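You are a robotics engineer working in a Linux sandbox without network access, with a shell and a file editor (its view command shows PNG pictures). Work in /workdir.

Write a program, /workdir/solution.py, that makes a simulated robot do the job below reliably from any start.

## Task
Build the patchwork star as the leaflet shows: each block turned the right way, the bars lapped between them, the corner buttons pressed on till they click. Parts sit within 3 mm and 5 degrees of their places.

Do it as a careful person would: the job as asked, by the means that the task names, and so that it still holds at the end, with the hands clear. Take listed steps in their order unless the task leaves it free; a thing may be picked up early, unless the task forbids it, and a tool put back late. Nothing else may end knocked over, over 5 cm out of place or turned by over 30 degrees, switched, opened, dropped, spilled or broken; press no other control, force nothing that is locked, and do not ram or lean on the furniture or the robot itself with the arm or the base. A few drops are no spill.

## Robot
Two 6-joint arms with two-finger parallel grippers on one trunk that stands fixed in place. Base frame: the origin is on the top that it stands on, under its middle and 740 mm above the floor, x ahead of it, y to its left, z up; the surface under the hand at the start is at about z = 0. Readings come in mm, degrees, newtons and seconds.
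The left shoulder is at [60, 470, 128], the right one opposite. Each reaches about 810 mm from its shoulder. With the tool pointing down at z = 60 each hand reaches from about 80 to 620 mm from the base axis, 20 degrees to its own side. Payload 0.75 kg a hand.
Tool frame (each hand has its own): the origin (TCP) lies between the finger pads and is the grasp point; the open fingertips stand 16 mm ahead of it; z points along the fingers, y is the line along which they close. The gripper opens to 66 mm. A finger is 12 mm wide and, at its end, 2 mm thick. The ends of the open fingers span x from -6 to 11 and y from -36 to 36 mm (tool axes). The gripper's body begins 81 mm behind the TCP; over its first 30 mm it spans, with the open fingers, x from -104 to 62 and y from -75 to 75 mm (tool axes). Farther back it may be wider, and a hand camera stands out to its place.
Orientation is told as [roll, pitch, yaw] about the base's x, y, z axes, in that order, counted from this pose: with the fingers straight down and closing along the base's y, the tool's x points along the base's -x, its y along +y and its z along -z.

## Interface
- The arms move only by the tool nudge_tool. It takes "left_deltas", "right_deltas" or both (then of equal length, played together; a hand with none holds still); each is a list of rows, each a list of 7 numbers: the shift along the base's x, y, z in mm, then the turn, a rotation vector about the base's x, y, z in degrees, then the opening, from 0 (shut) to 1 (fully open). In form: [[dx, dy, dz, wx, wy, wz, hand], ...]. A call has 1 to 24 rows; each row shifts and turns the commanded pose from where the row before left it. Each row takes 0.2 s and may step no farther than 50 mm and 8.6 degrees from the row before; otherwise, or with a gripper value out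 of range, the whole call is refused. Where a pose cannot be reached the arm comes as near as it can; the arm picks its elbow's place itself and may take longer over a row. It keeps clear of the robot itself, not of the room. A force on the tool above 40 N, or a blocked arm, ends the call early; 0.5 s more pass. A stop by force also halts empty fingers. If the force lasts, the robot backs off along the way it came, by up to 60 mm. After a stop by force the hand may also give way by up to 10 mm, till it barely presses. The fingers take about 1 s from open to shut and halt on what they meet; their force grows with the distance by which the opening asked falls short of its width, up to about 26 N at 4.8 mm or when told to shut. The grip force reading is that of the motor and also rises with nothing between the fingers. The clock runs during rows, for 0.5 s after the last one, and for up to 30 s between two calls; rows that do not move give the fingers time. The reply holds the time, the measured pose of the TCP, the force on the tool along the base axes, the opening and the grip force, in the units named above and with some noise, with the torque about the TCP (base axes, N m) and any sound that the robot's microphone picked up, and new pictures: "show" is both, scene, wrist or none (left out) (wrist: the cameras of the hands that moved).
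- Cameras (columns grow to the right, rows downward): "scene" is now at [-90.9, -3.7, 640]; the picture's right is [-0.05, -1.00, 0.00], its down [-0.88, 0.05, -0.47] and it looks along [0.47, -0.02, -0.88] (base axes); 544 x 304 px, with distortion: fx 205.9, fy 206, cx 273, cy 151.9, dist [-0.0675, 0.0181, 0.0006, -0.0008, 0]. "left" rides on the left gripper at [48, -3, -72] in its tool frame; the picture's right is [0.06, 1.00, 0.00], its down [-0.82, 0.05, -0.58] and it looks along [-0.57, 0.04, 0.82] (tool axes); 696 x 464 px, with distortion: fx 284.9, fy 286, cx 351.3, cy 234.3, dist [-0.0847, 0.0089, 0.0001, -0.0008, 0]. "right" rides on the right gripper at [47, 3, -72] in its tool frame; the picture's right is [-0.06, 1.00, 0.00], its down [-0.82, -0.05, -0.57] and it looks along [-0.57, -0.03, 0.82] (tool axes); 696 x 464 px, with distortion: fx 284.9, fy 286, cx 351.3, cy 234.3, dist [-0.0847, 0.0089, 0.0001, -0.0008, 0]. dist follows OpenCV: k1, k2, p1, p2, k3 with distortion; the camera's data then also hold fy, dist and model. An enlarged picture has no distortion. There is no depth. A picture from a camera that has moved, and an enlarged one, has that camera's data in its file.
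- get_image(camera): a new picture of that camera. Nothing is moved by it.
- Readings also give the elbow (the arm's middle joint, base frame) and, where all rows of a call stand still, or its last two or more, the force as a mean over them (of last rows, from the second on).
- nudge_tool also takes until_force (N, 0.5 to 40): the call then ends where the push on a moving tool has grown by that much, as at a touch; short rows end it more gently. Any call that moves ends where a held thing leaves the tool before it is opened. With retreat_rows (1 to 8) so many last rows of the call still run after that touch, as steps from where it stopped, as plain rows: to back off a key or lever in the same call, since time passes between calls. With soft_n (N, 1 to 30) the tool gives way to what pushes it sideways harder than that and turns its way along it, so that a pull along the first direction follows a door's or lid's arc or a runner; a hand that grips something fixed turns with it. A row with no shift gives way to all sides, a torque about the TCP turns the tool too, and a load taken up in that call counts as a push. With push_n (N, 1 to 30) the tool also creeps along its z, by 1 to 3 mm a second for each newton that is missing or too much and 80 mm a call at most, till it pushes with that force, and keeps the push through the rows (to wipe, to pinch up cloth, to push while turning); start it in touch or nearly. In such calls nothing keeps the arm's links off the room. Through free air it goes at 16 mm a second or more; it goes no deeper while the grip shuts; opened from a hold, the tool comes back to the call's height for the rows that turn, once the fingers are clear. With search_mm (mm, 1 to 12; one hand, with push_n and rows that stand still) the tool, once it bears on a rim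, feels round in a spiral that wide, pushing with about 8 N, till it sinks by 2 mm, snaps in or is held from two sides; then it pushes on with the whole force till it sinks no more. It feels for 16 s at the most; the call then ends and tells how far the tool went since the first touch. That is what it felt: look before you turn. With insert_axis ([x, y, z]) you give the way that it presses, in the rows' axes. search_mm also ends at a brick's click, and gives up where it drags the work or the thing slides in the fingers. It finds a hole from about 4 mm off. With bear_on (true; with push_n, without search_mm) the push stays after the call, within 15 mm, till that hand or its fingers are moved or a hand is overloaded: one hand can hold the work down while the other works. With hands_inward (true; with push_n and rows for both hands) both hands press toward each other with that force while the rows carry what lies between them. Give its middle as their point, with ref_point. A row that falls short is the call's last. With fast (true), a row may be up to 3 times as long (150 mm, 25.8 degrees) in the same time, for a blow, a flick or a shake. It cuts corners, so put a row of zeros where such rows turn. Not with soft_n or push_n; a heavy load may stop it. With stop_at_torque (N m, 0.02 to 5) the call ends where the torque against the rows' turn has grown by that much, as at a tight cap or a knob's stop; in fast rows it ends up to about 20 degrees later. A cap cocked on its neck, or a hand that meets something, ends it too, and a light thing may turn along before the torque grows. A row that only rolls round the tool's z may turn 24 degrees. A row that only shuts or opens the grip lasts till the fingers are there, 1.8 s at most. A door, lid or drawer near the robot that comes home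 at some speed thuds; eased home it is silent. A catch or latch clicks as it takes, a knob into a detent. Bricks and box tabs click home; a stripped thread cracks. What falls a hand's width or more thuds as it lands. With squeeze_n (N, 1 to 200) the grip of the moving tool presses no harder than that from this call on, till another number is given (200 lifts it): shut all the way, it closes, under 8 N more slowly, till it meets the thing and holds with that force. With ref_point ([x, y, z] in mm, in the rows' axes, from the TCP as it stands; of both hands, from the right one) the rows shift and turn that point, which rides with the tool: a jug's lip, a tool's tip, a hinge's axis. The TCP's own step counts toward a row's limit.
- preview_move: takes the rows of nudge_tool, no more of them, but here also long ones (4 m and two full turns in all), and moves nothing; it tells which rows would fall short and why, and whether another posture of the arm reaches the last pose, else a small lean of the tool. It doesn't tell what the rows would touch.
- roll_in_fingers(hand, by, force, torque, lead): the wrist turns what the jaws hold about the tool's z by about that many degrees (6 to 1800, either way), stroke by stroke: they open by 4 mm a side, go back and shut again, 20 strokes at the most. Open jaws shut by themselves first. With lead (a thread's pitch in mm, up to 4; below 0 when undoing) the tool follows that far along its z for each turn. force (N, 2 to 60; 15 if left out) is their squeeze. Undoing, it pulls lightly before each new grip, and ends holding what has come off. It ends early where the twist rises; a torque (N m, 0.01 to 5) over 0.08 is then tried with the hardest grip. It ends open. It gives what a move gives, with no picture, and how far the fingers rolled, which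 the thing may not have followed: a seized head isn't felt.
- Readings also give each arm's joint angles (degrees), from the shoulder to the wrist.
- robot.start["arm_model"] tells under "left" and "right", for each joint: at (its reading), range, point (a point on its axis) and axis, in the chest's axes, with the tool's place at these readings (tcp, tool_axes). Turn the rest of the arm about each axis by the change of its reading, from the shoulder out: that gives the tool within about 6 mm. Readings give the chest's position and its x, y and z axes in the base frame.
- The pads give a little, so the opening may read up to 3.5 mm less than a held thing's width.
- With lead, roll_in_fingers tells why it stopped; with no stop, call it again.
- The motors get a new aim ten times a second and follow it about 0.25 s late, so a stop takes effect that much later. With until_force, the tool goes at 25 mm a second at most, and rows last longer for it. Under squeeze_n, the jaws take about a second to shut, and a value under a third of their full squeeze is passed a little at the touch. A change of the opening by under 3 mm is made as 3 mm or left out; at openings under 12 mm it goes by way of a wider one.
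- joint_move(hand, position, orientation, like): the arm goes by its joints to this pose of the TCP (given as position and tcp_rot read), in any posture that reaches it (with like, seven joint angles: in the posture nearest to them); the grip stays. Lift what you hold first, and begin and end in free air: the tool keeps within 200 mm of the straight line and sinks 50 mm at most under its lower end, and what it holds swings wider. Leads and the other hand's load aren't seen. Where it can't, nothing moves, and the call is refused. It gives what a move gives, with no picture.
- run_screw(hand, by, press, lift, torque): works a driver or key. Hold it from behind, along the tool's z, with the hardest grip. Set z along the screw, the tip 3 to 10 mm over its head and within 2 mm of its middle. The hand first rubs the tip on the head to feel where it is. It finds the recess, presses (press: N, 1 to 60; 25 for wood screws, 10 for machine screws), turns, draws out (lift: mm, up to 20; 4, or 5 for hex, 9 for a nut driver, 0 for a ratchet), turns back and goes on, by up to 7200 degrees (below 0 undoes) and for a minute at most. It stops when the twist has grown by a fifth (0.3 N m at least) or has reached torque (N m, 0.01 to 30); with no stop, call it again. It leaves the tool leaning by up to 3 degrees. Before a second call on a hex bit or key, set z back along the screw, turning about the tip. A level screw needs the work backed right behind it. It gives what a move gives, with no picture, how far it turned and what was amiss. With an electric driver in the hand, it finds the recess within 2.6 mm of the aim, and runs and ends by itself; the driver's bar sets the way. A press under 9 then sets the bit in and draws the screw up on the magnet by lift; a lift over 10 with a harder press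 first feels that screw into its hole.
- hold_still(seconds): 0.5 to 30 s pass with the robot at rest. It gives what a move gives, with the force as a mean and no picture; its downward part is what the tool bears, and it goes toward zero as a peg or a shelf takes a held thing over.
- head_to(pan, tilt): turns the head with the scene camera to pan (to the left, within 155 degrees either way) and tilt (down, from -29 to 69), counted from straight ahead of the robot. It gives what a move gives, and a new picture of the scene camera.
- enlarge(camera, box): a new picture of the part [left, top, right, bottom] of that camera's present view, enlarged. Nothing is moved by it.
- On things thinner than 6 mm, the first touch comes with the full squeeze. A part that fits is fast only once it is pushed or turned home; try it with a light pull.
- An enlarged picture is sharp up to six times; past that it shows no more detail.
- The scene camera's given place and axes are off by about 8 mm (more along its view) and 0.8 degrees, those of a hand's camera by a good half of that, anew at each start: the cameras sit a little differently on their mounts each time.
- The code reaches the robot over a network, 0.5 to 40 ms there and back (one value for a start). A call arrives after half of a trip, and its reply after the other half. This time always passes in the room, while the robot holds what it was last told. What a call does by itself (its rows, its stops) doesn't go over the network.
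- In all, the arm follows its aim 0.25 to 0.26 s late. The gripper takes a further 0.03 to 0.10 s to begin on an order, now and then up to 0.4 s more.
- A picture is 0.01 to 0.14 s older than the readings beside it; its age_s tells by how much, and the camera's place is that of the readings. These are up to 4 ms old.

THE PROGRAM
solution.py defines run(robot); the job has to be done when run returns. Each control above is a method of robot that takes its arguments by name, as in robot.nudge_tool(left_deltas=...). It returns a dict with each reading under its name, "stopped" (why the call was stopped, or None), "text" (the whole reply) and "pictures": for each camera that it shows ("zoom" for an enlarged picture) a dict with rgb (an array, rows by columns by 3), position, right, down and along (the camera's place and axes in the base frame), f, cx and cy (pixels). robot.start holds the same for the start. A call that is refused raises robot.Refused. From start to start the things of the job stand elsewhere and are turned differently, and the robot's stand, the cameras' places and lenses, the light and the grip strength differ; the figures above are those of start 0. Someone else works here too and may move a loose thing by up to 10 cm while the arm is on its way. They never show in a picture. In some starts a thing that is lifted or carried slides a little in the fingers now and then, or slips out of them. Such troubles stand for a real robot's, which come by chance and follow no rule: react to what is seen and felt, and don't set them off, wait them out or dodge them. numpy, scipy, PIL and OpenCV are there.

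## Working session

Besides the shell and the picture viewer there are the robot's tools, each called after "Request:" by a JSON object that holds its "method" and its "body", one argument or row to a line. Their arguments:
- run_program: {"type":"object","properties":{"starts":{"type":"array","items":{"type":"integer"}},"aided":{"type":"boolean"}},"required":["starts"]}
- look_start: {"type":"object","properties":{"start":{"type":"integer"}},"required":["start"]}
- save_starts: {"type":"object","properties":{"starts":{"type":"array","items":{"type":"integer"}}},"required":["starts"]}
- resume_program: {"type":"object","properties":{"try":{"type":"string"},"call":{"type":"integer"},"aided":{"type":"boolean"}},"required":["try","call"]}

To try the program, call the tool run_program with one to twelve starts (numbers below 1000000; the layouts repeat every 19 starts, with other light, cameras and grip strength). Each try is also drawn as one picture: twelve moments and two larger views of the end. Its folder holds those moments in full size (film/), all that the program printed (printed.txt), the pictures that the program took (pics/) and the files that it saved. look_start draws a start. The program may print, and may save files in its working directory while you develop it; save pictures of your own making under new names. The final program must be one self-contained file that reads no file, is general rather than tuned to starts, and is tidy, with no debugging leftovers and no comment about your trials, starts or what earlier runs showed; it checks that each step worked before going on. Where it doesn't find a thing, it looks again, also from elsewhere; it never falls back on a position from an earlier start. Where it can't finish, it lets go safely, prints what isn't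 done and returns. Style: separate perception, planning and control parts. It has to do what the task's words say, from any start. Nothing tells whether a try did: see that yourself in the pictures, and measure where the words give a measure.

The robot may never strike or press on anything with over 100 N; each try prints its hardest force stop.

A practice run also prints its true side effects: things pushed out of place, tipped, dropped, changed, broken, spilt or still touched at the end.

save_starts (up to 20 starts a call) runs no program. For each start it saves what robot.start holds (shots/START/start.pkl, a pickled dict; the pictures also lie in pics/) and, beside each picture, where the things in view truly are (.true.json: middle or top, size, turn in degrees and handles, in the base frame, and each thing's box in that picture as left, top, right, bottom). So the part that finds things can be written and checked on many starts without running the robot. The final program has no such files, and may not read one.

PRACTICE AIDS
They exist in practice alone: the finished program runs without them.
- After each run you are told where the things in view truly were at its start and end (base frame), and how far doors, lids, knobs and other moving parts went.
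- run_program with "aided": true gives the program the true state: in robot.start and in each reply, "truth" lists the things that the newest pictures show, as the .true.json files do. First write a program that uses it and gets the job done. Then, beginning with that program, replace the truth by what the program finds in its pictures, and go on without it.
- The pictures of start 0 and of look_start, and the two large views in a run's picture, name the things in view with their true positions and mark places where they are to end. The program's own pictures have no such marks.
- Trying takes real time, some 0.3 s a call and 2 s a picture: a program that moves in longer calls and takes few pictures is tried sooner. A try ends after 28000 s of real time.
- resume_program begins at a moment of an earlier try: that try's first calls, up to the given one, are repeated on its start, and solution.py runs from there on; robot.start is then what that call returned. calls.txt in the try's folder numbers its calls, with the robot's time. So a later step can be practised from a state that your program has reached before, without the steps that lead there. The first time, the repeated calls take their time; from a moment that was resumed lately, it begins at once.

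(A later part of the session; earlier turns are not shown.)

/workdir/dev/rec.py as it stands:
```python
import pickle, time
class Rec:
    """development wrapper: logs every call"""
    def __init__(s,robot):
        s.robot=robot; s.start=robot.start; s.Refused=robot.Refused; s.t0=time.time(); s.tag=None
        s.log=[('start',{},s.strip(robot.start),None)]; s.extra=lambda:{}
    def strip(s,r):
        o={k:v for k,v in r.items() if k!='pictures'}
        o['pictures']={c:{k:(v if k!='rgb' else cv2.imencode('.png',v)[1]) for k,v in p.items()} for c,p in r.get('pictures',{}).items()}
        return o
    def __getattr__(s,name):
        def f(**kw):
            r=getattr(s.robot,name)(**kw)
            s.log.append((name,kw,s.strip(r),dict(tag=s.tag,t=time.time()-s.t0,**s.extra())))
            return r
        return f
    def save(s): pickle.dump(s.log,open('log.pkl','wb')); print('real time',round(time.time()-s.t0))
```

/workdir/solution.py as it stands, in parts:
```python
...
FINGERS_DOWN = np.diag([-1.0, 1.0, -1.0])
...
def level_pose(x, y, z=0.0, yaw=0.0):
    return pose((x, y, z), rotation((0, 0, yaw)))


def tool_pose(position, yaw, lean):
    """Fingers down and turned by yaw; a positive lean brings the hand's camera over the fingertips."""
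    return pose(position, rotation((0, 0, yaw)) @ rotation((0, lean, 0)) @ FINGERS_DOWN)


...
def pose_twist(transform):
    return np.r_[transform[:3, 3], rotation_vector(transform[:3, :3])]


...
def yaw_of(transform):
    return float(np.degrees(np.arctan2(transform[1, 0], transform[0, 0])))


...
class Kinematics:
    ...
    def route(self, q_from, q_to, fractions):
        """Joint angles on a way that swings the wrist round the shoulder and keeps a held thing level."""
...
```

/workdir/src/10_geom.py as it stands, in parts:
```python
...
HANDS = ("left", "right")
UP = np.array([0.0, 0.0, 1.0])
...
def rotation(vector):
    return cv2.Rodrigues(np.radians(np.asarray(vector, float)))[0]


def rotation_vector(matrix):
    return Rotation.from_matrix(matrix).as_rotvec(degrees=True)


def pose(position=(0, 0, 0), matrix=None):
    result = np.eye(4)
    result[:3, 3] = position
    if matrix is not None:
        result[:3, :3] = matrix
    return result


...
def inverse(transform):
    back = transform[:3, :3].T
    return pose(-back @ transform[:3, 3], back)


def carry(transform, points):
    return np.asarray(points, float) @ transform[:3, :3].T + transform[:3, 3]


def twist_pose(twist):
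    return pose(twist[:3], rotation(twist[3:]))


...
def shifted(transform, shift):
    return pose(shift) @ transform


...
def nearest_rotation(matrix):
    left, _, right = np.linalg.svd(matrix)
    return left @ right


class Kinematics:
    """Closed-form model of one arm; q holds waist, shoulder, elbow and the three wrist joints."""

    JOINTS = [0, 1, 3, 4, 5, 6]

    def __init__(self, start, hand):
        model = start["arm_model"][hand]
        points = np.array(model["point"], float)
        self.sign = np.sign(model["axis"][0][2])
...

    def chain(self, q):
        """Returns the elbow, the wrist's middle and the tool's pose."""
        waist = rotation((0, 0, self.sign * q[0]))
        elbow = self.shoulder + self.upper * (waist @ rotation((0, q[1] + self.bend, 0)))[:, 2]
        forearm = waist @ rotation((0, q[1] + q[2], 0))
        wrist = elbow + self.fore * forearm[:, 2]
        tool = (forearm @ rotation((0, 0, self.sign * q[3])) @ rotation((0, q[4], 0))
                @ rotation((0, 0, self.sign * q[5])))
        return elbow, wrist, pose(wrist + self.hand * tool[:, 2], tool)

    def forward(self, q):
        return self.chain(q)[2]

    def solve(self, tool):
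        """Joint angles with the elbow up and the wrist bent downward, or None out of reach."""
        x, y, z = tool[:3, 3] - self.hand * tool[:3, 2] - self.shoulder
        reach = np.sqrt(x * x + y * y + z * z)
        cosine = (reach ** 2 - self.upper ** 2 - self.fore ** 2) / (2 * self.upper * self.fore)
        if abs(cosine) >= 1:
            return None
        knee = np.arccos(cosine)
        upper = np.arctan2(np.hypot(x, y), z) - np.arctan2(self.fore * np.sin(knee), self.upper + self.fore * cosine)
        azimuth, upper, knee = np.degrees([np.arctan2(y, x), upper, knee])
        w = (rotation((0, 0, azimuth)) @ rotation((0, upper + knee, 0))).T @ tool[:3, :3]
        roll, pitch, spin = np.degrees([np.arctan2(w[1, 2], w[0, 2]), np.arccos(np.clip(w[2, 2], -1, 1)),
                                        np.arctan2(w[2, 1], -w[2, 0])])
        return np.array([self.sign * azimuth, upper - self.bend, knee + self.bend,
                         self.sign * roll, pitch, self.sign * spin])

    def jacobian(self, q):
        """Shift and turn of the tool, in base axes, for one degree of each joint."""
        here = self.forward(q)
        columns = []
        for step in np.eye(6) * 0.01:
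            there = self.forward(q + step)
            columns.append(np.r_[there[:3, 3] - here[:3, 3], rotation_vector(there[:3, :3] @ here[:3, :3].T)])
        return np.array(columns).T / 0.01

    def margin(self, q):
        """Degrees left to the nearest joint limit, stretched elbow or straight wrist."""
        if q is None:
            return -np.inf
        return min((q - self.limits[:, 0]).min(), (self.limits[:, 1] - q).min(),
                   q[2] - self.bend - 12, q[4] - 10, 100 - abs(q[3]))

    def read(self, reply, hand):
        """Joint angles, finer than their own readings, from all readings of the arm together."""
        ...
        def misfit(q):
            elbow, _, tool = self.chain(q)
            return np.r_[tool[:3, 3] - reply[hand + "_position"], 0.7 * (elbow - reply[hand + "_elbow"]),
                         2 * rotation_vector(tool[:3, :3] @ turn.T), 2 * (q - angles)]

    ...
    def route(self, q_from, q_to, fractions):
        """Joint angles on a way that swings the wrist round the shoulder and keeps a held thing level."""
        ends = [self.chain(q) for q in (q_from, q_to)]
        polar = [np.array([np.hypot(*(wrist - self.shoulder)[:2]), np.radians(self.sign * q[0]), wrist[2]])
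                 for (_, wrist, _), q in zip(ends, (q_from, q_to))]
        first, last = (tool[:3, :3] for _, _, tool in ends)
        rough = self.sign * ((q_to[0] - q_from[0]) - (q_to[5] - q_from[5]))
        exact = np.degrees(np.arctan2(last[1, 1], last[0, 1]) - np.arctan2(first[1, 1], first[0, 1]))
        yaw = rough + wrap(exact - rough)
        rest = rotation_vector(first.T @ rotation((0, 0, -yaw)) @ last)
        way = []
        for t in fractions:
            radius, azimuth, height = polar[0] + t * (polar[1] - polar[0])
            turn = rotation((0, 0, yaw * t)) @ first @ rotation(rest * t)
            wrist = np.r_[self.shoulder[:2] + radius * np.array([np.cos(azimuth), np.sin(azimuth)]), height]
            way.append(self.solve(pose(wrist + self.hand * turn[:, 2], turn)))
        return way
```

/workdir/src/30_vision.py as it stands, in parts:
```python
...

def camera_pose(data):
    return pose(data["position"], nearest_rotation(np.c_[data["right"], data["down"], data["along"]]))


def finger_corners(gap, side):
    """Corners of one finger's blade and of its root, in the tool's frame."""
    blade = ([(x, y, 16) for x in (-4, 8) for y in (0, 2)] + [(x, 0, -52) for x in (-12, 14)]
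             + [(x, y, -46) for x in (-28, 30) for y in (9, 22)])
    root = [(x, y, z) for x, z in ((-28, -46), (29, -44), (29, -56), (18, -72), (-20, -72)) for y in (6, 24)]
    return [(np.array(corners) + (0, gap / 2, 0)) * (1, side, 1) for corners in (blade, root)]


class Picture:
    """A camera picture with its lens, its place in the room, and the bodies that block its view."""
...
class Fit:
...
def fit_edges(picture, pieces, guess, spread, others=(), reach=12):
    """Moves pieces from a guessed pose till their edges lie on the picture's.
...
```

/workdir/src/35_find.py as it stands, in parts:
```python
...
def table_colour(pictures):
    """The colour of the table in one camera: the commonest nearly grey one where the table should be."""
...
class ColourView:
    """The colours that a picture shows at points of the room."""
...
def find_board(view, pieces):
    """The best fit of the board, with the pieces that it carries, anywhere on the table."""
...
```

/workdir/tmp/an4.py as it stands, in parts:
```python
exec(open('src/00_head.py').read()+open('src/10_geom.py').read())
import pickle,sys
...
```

```bash
cd /workdir; python3 - <<'E'
s=open('src/10_geom.py').read()
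a=s.index('    def chain(self, q):'); b=s.index('    def solve(self, tool):')
s=s[:a]+'''    def chain(self, q):
        """Returns the elbow, the wrist's middle, the tool's pose and the six joint axes."""
        waist = rotation((0, 0, self.sign * q[0]))
        elbow = self.shoulder + self.upper * (waist @ rotation((0, q[1] + self.bend, 0)))[:, 2]
        forearm = waist @ rotation((0, q[1] + q[2], 0)) @ rotation((0, 0, self.sign * q[3]))
        wrist = elbow + self.fore * forearm[:, 2]
        tool = forearm @ rotation((0, q[4], 0)) @ rotation((0, 0, self.sign * q[5]))
        axes = np.array([self.sign * UP, waist[:, 1], waist[:, 1],
                         self.sign * forearm[:, 2], forearm[:, 1], self.sign * tool[:, 2]])
        return elbow, wrist, pose(wrist + self.hand * tool[:, 2], tool), axes

    def forward(self, q):
        return self.chain(q)[2]

    def load(self, q):
        """Rough torque, in N m, that the arm's weight puts on each joint."""
        elbow, wrist, tool, axes = self.chain(q)
        on_wrist = 0.8 * (carry(tool, (-10, 0, -100)) - wrist)
        on_elbow = on_wrist + 1.45 * (wrist - elbow)
        on_shoulder = on_elbow + 2.2 * (elbow - self.shoulder)
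        levers = np.array([on_shoulder, on_shoulder, on_elbow, on_wrist, on_wrist, on_wrist])
        return 9.81e-3 * (levers[:, 0] * axes[:, 1] - levers[:, 1] * axes[:, 0])

'''+s[b:]
a=s.index('    def jacobian(self, q):'); b=s.index('    def margin(self, q):')
s=s[:a]+'''    def jacobian(self, q, point):
        """Shift of a point that rides on the tool, and the tool's turn, for one degree of each joint."""
        elbow, wrist, _, axes = self.chain(q)
        levers = point - np.array([self.shoulder, self.shoulder, elbow, wrist, wrist, wrist])
        return np.c_[np.radians(np.cross(axes, levers)), axes].T

'''+s[b:]
s=s.replace("elbow, _, tool = self.chain(q)\n            return np.r_[tool","elbow, _, tool, _ = self.chain(q)\n            return np.r_[tool")
s=s.replace("for (_, wrist, _), q in zip","for (_, wrist, _, _), q in zip").replace("for _, _, tool in ends","for _, _, tool, _ in ends")
s+='''
class ArmModel:
    """Where one hand and its camera truly are for given joint readings.

    errors holds six joint offsets, six joint flexes per N m of load, and the twist of the camera's mount.
    """

    SPREAD = np.array([3] * 6 + [0.01, 0.1, 0.3, 0.7, 0.5, 0.3] + [4, 4, 7, 0.4, 0.4, 0.4])

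    def __init__(self, start, hand):
        self.kinematics = Kinematics(start, hand)
        rated_tool = self.kinematics.forward(self.kinematics.read(start, hand))
        self.rated_mount = inverse(rated_tool) @ camera_pose(start["pictures"][hand])
        self.errors = np.zeros(len(self.SPREAD))

    @property
    def mount(self):
        return self.rated_mount @ twist_pose(self.errors[12:])

    def true_angles(self, q):
        return q + self.errors[:6] + self.errors[6:12] * self.kinematics.load(q + self.errors[:6])

    def readings(self, angles):
        """The joint readings at which the joints truly stand at these angles."""
        q = angles - self.errors[:6]
        for _ in range(2):
            q = q + angles - self.true_angles(q)
        return q

    def tool(self, q):
        return self.kinematics.forward(self.true_angles(q))
'''
s=s.replace('''class Kinematics:''','''def camera_pose(data):
    return pose(data["position"], nearest_rotation(np.c_[data["right"], data["down"], data["along"]]))


class Kinematics:''')
open('src/10_geom.py','w').write(s)
s=open('src/30_vision.py').read()
a=s.index('def camera_pose'); b=s.index('def finger_corners')
open('src/30_vision.py','w').write(s[:a]+s[b:])
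E
cat > tmp/t.py <<'E'
import sys; sys.path.insert(0,'dev'); from lib import *
L=load('008_start1'); S=L[0][2]; m=ArmModel(S,'left'); K=m.kinematics
q=np.array([40,20,70,15,60,30.]); print(K.load(q)); T=K.forward(q); print(K.solve(T))
J=K.jacobian(q,T[:3,3]); print(J)
print(np.array([np.r_[(U:=K.forward(q+d))[:3,3]-T[:3,3],rotation_vector(U[:3,:3]@T[:3,:3].T)] for d in np.eye(6)*.01]).T/.01)
t=time.time(); [m.tool(q) for i in range(1000)]; print(time.time()-t)
t=time.time(); [K.solve(T) for i in range(1000)]; print(time.time()-t)
E
python3 tmp/t.py
```

```text
[-0.    8.14  4.72 -0.13  0.43  0.04]
[40. 20. 70. 15. 60. 30.]
[[-6.86  1.26 -2.23 -1.87 -2.6   0.  ]
 [-6.96 -1.06  1.87 -2.23  1.59  0.  ]
 [ 0.   -9.75 -6.98  0.78 -1.68 -0.  ]
 [-0.    0.64  0.64 -0.77  0.62 -0.24]
 [-0.    0.77  0.77  0.64  0.74  0.49]
 [-1.    0.    0.   -0.   -0.26  0.84]]
[[-6.86  1.26 -2.23 -1.87 -2.6   0.  ]
 [-6.96 -1.06  1.87 -2.23  1.6   0.  ]
 [ 0.   -9.75 -6.98  0.78 -1.68  0.  ]
 [ 0.    0.64  0.64 -0.77  0.62 -0.24]
 [ 0.    0.77  0.77  0.64  0.74  0.49]
 [-1.   -0.   -0.    0.   -0.26  0.84]]
0.11911630630493164
0.032475948333740234
```

```bash
cd /workdir; cat > tmp/an7.py <<'E'
import sys; sys.path.insert(0,'dev'); from lib import *
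for st in (0,1,2,3,4):
  L=load(f'008_start{st}')
  for h in HANDS:
    K=Kinematics(L[0][2],h); D=[]; prev=K.read(L[0][2],h)
    for k,l in enumerate(L):
        if k and l[0]=='nudge_tool' and h+'_deltas' in l[1]:
            if l[3]['tag'] in('press','profile'): break
            if l[2]['stopped'] or 'out of reach' in l[2]['text']: print('stop',k); break
            q=K.read(l[2],h); qc=l[3]['qc']
            if len(qc)>3: D.append((q,qc[-1],np.tanh((qc[-1]-qc[-3])/.3),K.load(q)))
    def res(x):
        return np.r_[np.concatenate([q-K.solve(shifted(K.forward(qc),x[:3])@twist_pose([0,0,0,*x[3:6]]))+x[6:12]*d-x[12:]*g for q,qc,d,g in D]),x*.03]
    x=least_squares(res,np.zeros(18)).x
    print(st,h,len(D),x[:3],x[3:6],'play',x[6:12],'sag',x[12:],'res',res(x)[:-18].reshape(-1,6).std(0))
E
python3 tmp/an7.py
```

```text
0 left 16 [-2.67  1.15  6.7 ] [ 0.4  -0.5   2.32] play [ 0.57  1.59  1.14  0.83  0.71 -0.61] sag [   0.      0.3    -0.44    7.34    3.56 -258.77] res [1.75 1.99 4.25 3.59 2.74 9.53]
0 right 14 [-4.06  0.19  4.35] [-0.18 -0.17 -1.85] play [0.57 1.34 1.23 0.25 0.54 1.13] sag [   0.      0.26   -0.35    7.26    3.71 -111.81] res [1.39 1.94 3.16 2.85 2.06 5.64]
1 left 15 [-1.39 -0.13  8.26] [ 0.2  -0.26  1.34] play [0.07 1.03 0.75 0.11 0.53 0.48] sag [  0.     0.18  -0.01   2.75   0.34 -67.15] res [0.29 0.78 1.16 0.55 0.66 3.12]
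1 right 14 [-2.13  0.34  3.54] [-0.18 -0.45 -3.38] play [0.21 0.88 0.62 0.69 0.32 2.41] sag [  0.     0.15  -0.09   0.42   0.77 -60.11] res [ 0.39  0.68  0.6   0.94  0.46 10.02]
2 left 15 [-4.58  2.2   3.92] [ 0.29 -0.44  2.3 ] play [0.8  1.37 1.28 0.35 0.99 2.05] sag [   0.      0.34   -0.64   10.85    4.29 -214.82] res [1.85 2.08 4.39 3.7  2.83 9.54]
2 right 13 [-3.06  0.78  2.22] [-0.4  -0.34 -1.82] play [0.62 1.34 1.34 0.24 0.76 1.15] sag [  -0.      0.2    -0.21    7.48    3.39 -111.06] res [1.44 1.87 3.11 2.88 2.12 5.89]
3 left 14 [-1.46  1.19 10.29] [ 0.18 -0.12  0.26] play [0.15 0.9  0.53 0.24 0.4  0.34] sag [-0.    0.16  0.04  0.84  0.54  5.82] res [0.17 0.2  0.25 0.17 0.21 0.22]
3 right 15 [-0.4  -3.23  1.29] [ 0.41 -0.64 -1.45] play [0.79 0.62 0.26 2.58 0.42 0.95] sag [  -0.      0.19   -0.17   -4.93    0.01 -213.4 ] res [1.74 0.2  0.51 4.63 0.62 9.03]
4 left 15 [1.55 2.17 8.19] [-0.72 -0.3   1.95] play [0.69 0.94 0.53 4.45 0.58 1.84] sag [  -0.      0.21    0.01  -15.94    1.43 -202.41] res [ 1.63  0.73  1.1   3.52  1.52 10.14]
4 right 14 [-2.81  2.23 -0.74] [-0.48 -0.76 -3.66] play [0.34 0.83 0.71 0.71 0.9  0.56] sag [   0.      0.07   -0.09    6.41   -0.63 -236.17] res [ 1.13  0.67  0.85  3.55  1.48 10.81]
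```

```bash
cd /workdir; cat > tmp/an7.py <<'E'
import sys; sys.path.insert(0,'dev'); from lib import *
for st in (0,):
  L=load(f'008_start{st}')
  for h in HANDS[:1]:
    K=Kinematics(L[0][2],h); c=0
    for k,l in enumerate(L[:48]):
        if k and l[0]=='nudge_tool' and h+'_deltas' in l[1]:
            q=K.read(l[2],h); qc=l[3]['qc']
            print(k,len(l[1][h+'_deltas']),len(qc),round(l[2]['clock']-c,1),q.round(0),q-qc[-1],(qc[-1]-qc[-2]).round(1) if len(qc)>1 else '')
        c=l[2].get('clock',c)
E
python3 tmp/an7.py
```

```text
1 10 10 2.6 [ 26. -28. 117.   0.  91.  25.] [ 0.25  0.46 -1.68  0.01  1.22 -0.1 ] [-2.8 -5.   3.6 -0.   1.4 -2.8]
7 15 15 3.8 [ 61.  10.  87. -14.  63. -55.] [ 0.11  0.02 -0.6   0.69  1.73 -0.64] [ 2.4  2.5 -2.  -1.  -1.9 -5.3]
8 9 9 2.4 [  40.   25.   64.   19.   76. -143.] [ 0.14  0.57 -1.34 -0.63  1.84  0.54] [-2.4  1.7 -2.5  3.8  1.4 -9.8]
9 9 9 2.4 [  83.   29.   69.  -46.   78. -128.] [ 0.09  0.02 -1.31  1.16  1.09 -1.53] [ 4.8  0.4  0.5 -7.4  0.3  1.8]
10 7 7 2.1 [  64.   45.   25.  -18.  103. -122.] [-0.1   3.3  -6.67 -0.12  4.48 -1.92] [-2.7  1.8 -5.6  4.1  3.1  1. ]
11 24 32 5.4 [42. 18. 83. 32. 67. 16.] [  7.67   9.81 -18.62 -17.47  12.21 -44.87] [-0.9 -1.   2.2  2.1 -1.4  5.6]
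12 8 32 2.1 [ 34.   9. 101.  48.  56.  62.] [ 0.22  0.9  -0.93 -1.36  1.1   1.  ] [-0.9 -1.   2.2  2.1 -1.4  5.6]
13 5 5 1.6 [ 54.  -3. 115.  16.  25. 123.] [ 0.07  0.95 -1.22 -1.79  2.22  1.61] [ 4.  -2.4  3.  -6.4 -6.3 12.1]
14 6 6 1.8 [ 50.  33.  46.  12.  87. 140.] [ 0.32  0.82 -1.71 -0.51  1.75  0.21] [ -0.8   6.  -11.5  -0.8  10.3   3.1]
15 11 11 2.8 [70. 17. 74.  0. 91. 70.] [ 0.08  1.65 -1.37  0.06  1.59  0.03] [ 1.9 -1.3  2.  -1.8 -1.1 -6.3]
16 11 11 2.7 [ 72.  32.  70.   0.  79. -17.] [-0.19 -0.4   0.21  0.13  1.06  0.07] [ 0.2  1.7 -1.  -0.  -0.7 -7.9]
17 1 1 0.7 [ 73.  32.  70.   0.  79. -18.] [-0.25 -0.12 -0.07  0.27  1.64 -0.14] 
18 8 8 2.2 [52. 19. 94.  5. 92. 11.] [ 0.1   0.65 -0.49 -0.05  0.56 -0.31] [-2.6 -1.6  2.7  2.   1.8  3.3]
19 1 1 0.7 [52. 19. 94.  5. 92. 11.] [ 0.18  0.86 -0.5   0.07  1.18 -0.43] 
20 5 5 1.6 [ 42. -10. 131.   5.  85.   9.] [-0.16  0.06 -0.88  0.02  1.62 -0.47] [-1.9 -5.8  6.4 -0.1 -0.5 -0.2]
21 1 1 0.7 [ 42. -10. 132.   5.  83.   9.] [-0.33 -0.21 -0.81  0.04  1.93 -0.73] 
22 7 7 2.0 [38. 30. 75.  9. 99. 21.] [ 0.32 -0.65  0.14 -0.09  0.94 -0.15] [ -0.7   6.3 -10.6   0.7   4.2   2. ]
23 1 1 0.7 [37. 31. 74.  9. 99. 21.] [ 0.25 -0.14 -0.8  -0.07  1.79  0.09] 
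24 8 8 2.3 [ 25. -28. 117.   0.  91.  25.] [-0.11  0.63 -1.7   0.25  1.57 -0.62] [-1.5 -7.1  1.9 -1.3  2.5  0.5]
43 17 17 3.9 [ 81.  26.  69.   5.  64. 167.] [ 0.34  0.31 -1.18 -0.4   2.45  0.02] [ 3.3  3.5 -4.7 -3.1 -1.1  9.3]
44 3 3 1.2 [ 81.  31.  81.   6.  47. 165.] [ 0.14 -0.31 -0.68 -0.61  1.93 -0.07] [ 0.   2.3  2.9  0.4 -5.1 -0.6]
45 1 1 0.7 [ 81.  31.  81.   7.  45. 165.] [ 0.17 -0.22 -0.81 -0.55  2.06  0.01] 
46 3 3 1.1 [ 81.  33.  83.   7.  41. 165.] [ 0.16 -0.44 -0.76 -0.83  2.11  0.73] [0. 0. 0. 0. 0. 0.]
47 3 3 1.2 [ 81.  34.  83.   7.  40. 165.] [ 0.15 -0.43 -0.74 -0.79  2.13  0.7 ] [0. 0. 0. 0. 0. 0.]
```

```bash
cd /workdir; cat > src/60_arm.py <<'E'

# ======================================================================================
# Control: one soft arm
# ======================================================================================

FULL_GAP = 66.0


class Setback(Exception):
    """A step did not work out; the job takes stock and goes on from there."""


class Arm:
    """Drives one arm to true poses, allowing for its sag and for the friction of its joints.

    The robot takes only steps of its commanded pose, so aim is an estimate of that pose as joint angles.
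    A joint starts to move once its aim leads by more than its PLAY.
    """

    PLAY = np.array([0.2, 0.85, 0.5, 0.2, 0.28, 0.25])
    SAG = np.array([0, 0.16, 0.04, 0.5, 0.5, 0])
    FINEST = np.array([0.03, 0.03, 0.04, 0.08, 0.08, 0.08])
    ROW_SHIFT, ROW_TURN, ROWS = 32.0, 7.0, 24

    def __init__(self, robot, hand):
        self.robot, self.hand = robot, hand
        self.model = ArmModel(robot.start, hand)
        self.kinematics = self.model.kinematics
        self.note(robot.start)
        self.aim = self.holding_aim(self.q)
        self.opening = min(1.0, self.gap / FULL_GAP)

    def note(self, reply):
        self.reply = reply
        self.q = self.kinematics.read(reply, self.hand)
        self.angles = self.model.true_angles(self.q)
        self.tool = self.kinematics.forward(self.angles)
        self.gap = reply[self.hand + "_finger_gap"]
        self.force = np.array(reply[self.hand + "_force"], float)

    def holding_aim(self, q):
        return q - self.SAG * self.kinematics.load(q)

    def command(self, aims, **options):
        """Sends one row for each aim."""
        poses = [self.kinematics.forward(aim) for aim in [self.aim] + list(aims)]
        rows = [[*map(float, last[:3, 3] - first[:3, 3]), *map(float, rotation_vector(last[:3, :3] @ first[:3, :3].T)),
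                 float(self.opening)] for first, last in zip(poses, poses[1:])]
        for begin in range(0, len(rows), self.ROWS):
            part = rows[begin:begin + self.ROWS]
            self.note(self.robot.nudge_tool(**{self.hand + "_deltas": part}, **options))
            self.aim = np.array(aims[begin + len(part) - 1])
            if self.reply["stopped"]:
                self.aim = self.q.copy()
                raise Setback(f"the {self.hand} arm was stopped: {self.reply['stopped']}")

    def follow(self, way):
        """Moves through free air along a list of true joint angles, one row each."""
        expected, heading, aims = self.q, np.zeros(6), []
        for angles in way:
            goal = self.model.readings(angles)
            heading = np.sign(goal - expected) * (abs(goal - expected) > self.FINEST)
            expected = np.where(heading != 0, goal, expected)
            aims.append(self.holding_aim(expected) + self.PLAY * heading)
        before = self.q
        self.command(aims)
        lead = self.aim - self.holding_aim(self.q)
        moved = (heading != 0) & (abs(self.q - before) > self.FINEST)
        likely = np.where(moved, 0.35 * lead + 0.65 * self.PLAY * heading, lead)
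        self.aim = self.aim - lead + np.clip(likely, -1.2 * self.PLAY, 1.2 * self.PLAY)

    def rows_between(self, first, last, route, pace=1.0):
        """True joint angles, row by row, from first to last, with a gentle end."""
        for count in itertools.count(1):
            fractions = np.arange(1, count + 1) / count
            way = route(first, last, fractions + 0.5 * fractions ** 2 * (1 - fractions))
            if any(angles is None for angles in way):
                raise Setback(f"the {self.hand} arm cannot reach that far")
            poses = [self.kinematics.forward(angles) for angles in [first] + way]
            steps = np.array([pose_twist(inverse(a) @ b) for a, b in zip(poses, poses[1:])]).reshape(-1, 2, 3)
            if (np.linalg.norm(steps, axis=2) < pace * np.array([self.ROW_SHIFT, self.ROW_TURN])).all():
                return way

    def travel(self, stations, route=None):
        stations = [self.angles] + list(stations)
        self.follow([angles for first, last in zip(stations, stations[1:])
                     for angles in self.rows_between(first, last, route or self.kinematics.route)])

    def angles_for(self, tool):
        angles = self.kinematics.solve(tool)
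        if self.kinematics.margin(angles) < -4:
            raise Setback(f"the {self.hand} arm cannot reach that far")
        return angles

    def move(self, tool, pace=0.5):
        self.follow(self.rows_between(self.angles, self.angles_for(tool), self.kinematics.route, pace))

    def settle(self, tool, tolerance=1.5, tries=4):
        """Moves to a pose close by, and corrects until the tool is there."""
        for _ in range(tries):
            error = pose_twist(inverse(self.tool) @ tool)
            if np.linalg.norm(error[:3]) < tolerance and np.linalg.norm(error[3:]) < tolerance / 2:
                break
            self.move(tool)

    def open_to(self, gap):
        self.opening = float(np.clip(gap / FULL_GAP, 0, 1))
        self.command([self.aim] * 2)

    def picture(self):
        """A picture of the hand's camera, taken at rest."""
        self.command([self.holding_aim(self.q)], show="wrist")
        fingers = [carry(self.tool, corners) for side in (-1, 1) for corners in finger_corners(self.gap, side)]
        return Picture(self.reply["pictures"][self.hand], self.tool @ self.model.mount, fingers)
E
cat > src/40_calibrate.py <<'E'

# ======================================================================================
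# Perception: learning the arms' errors from their views of the board
# ======================================================================================


def sight_board(picture, pieces, guess):
    """Fits the board in a hand camera's picture, also where the camera points some degrees off."""
    best = Fit(guess, np.empty((0, 3)))
    for turn in sorted(itertools.product((0, -4, 4, -8, 8), repeat=2), key=np.linalg.norm):
        place = picture.place @ twist_pose((0, 0, 0, *turn, 0)) @ inverse(picture.place) @ guess
        for reach in (20, 10):
            fit = fit_edges(picture, pieces, place, (20, 20, 20, 5, 5, 5), reach=reach)
            place = fit.place
        best = max(best, fit, key=lambda each: each.quality)
        if best.quality > 0.8:
            break
    return best


class Calibration:
    """Finds the errors of both arm models, and the board's true pose, that explain all views at once."""

    BOARD_SPREAD = np.array([20, 20, 0.5, 3])
    NOISE = 0.007

    def __init__(self, models, board):
        self.models, self.first_board = list(models), board
        self.shift = np.zeros(4)
        self.views = []

    @property
    def board(self):
        return self.first_board @ level_pose(*self.shift)

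    def add(self, model, q, picture, fit):
        points = fit.points[::max(1, len(fit.points) // 25)]
        seen = carry(inverse(picture.place) @ fit.place, points)
        self.views.append((model, q, points, seen[:, :2] / seen[:, 2:]))
        start = np.concatenate([each.errors for each in self.models] + [self.shift])
        self._misfit(least_squares(self._misfit, start, max_nfev=6).x)

    def _misfit(self, values):
        for model, errors in zip(self.models, np.split(values[:-4], len(self.models))):
            model.errors = errors
        self.shift = values[-4:]
        parts = [model.errors / model.SPREAD for model in self.models] + [self.shift / self.BOARD_SPREAD]
        return np.concatenate(parts + [self._view_misfit(*view) for view in self.views])

    def _view_misfit(self, model, q, points, slopes):
        seen = carry(inverse(model.tool(q) @ model.mount) @ self.board, points)
        return (seen[:, :2] / seen[:, 2:] - slopes).ravel() / self.NOISE

    def scatter(self):
        return max(np.sqrt(np.mean(self._view_misfit(*view) ** 2)) for view in self.views)
E
cat >> src/30_vision.py <<'E'


def stitched(tiles, focal):
    """Joins enlarged pictures of one camera into one picture's data with the given focal length."""
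    corners = np.array([(np.array([(0, 0), tile["rgb"].shape[1::-1]]) - (tile["cx"], tile["cy"])) * focal / tile["f"]
                        for tile in tiles])
    low, high = corners[:, 0].min(0), corners[:, 1].max(0)
    size = tuple(int(side) for side in high - low)
    total, weights = np.zeros(size[::-1] + (3,), np.float32), np.full(size[::-1] + (1,), 1e-6, np.float32)
    for tile, (corner, _) in zip(tiles, corners):
        scale = focal / tile["f"]
        warp = np.c_[scale * np.eye(2), corner - low + (scale - 1) / 2]
        weight = cv2.warpAffine(np.ones(tile["rgb"].shape[:2], np.float32), warp, size)[..., None]
        total += weight * cv2.warpAffine(tile["rgb"], warp, size, flags=cv2.INTER_CUBIC, borderMode=cv2.BORDER_REPLICATE)
        weights += weight
    return {"rgb": total / weights, "f": focal, "cx": -low[0], "cy": -low[1]}
E
cat > dev/e7.py <<'E'
np.set_printoptions(suppress=True,precision=2,linewidth=200)
BODY=np.array([[0,-36,16],[0,36,16],[-104,0,-100],[62,75,-81],[62,-75,-81],[-30,75,-81],[-30,-75,-81]])
def cal_views(K,M,centre,n=7):
    c=[]
    ray=np.array([0,-.3,1.]); ray/=np.linalg.norm(ray)
    for yaw,lean,roll,d in itertools.product(range(-180,180,30),(0,20,40),(-25,0,25),(210,290)):
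        R=rotation((0,0,yaw))@rotation((roll,0,0))@rotation((0,lean,0))@FINGERS_DOWN
        Rc=R@M[:3,:3]; T=pose(centre-Rc@ray*d-R@M[:3,3],R); q=K.solve(T)
        if K.margin(q)<8 or abs(q[5])>150: continue
        B=carry(T,BODY)
        if B[:,2].min()<100 or B[:,0].max()>centre[0]+110 or K.chain(q)[1][2]<300 or K.chain(q)[1][0]>centre[0]+80: continue
        c.append(q)
    c=np.array(c); w=np.array([1,1,1,1,1,.4]); ch=[np.argmin(np.linalg.norm((c-c.mean(0))*w,axis=1))]
    while len(ch)<n: ch.append(np.argmax(np.min([np.linalg.norm((c-c[i])*w,axis=1) for i in ch],0)))
    return [c[ch[0]]]+sorted(c[ch[1:]],key=lambda q:q[5])
def run(robot):
    rb=Rec(robot)
    try:
        arms=[Arm(rb,h) for h in HANDS]
        park=lambda a:a.travel([a.angles_for(tool_pose((280,470*(1 if a.hand=='left' else -1),260),0,0))])
        for a in arms: park(a)
        rb.tag='scene'; d=rb.head_to(pan=0,tilt=55)['pictures']['scene']; tiles=[]
        for i,j in itertools.product((-1,1),repeat=2):
            w,h=.83*d['f'],.46*d['f']
            xs=sorted((d['cx']-i*4,d['cx']+i*w)); ys=sorted((d['cy']-j*4,d['cy']+j*h))
            tiles.append(rb.enlarge(camera='scene',box=[int(xs[0]),int(ys[0]),int(xs[1]),int(ys[1])])['pictures']['zoom'])
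        pic=Picture(stitched(tiles,620),camera_pose(d)); v=ColourView(pic,table_colour([pic])); pieces=[(BOARD.shape,np.eye(4))]
        f=find_board(v,pieces); B=level_pose(*f.place[:2,3],0,yaw_of(f.place)); cal=Calibration([a.model for a in arms],B); qs=[]
        for a in arms:
            rb.tag=('view',a.hand)
            for q in cal_views(a.kinematics,a.model.mount,B[:3,3]+(0,0,10)):
                a.travel([q],lambda a,b,fr:[a+(b-a)*t for t in fr]); p=a.picture(); fit=sight_board(p,pieces,cal.board); qs.append(round(100*fit.quality))
                if fit.quality>.7: cal.add(a.model,a.q,p,fit); a.note(a.reply)
            a.travel([a.angles_for(tool_pose((210,(60 if a.hand=='left' else -60),200),0,0))],lambda a,b,fr:[a+(b-a)*t for t in fr])
            rb.tag='settle'; errs=[]
            for k,(x,y,z,yaw,lean) in enumerate([(210,60,100,0,0),(300,60,110,60,25),(330,150,110,100,25),(330,150,100,100,25),(200,100,100,0,0)]):
                s=1 if a.hand=='left' else -1; T=tool_pose((x,s*y,z),s*yaw,lean); e=[]
                for i in range(4): a.move(T,pace=1); e.append(np.linalg.norm(a.tool[:3,3]-T[:3,3]))
                errs.append(e)
            a.errs=np.array(errs); a.move(shifted(a.tool,(0,0,100))); park(a)
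        print(qs,'scatter %.2f'%cal.scatter(),np.mean([a.errs.mean(0) for a in arms],0))
        pickle.dump(dict(errors=[a.model.errors for a in arms],board=cal.board,errs=[a.errs for a in arms]),open('cal.pkl','wb'))
    finally: rb.save()
E
cat src/*.py dev/rec.py dev/e7.py > solution.py; python3 -c "import solution"
```

```text
(no output)
```

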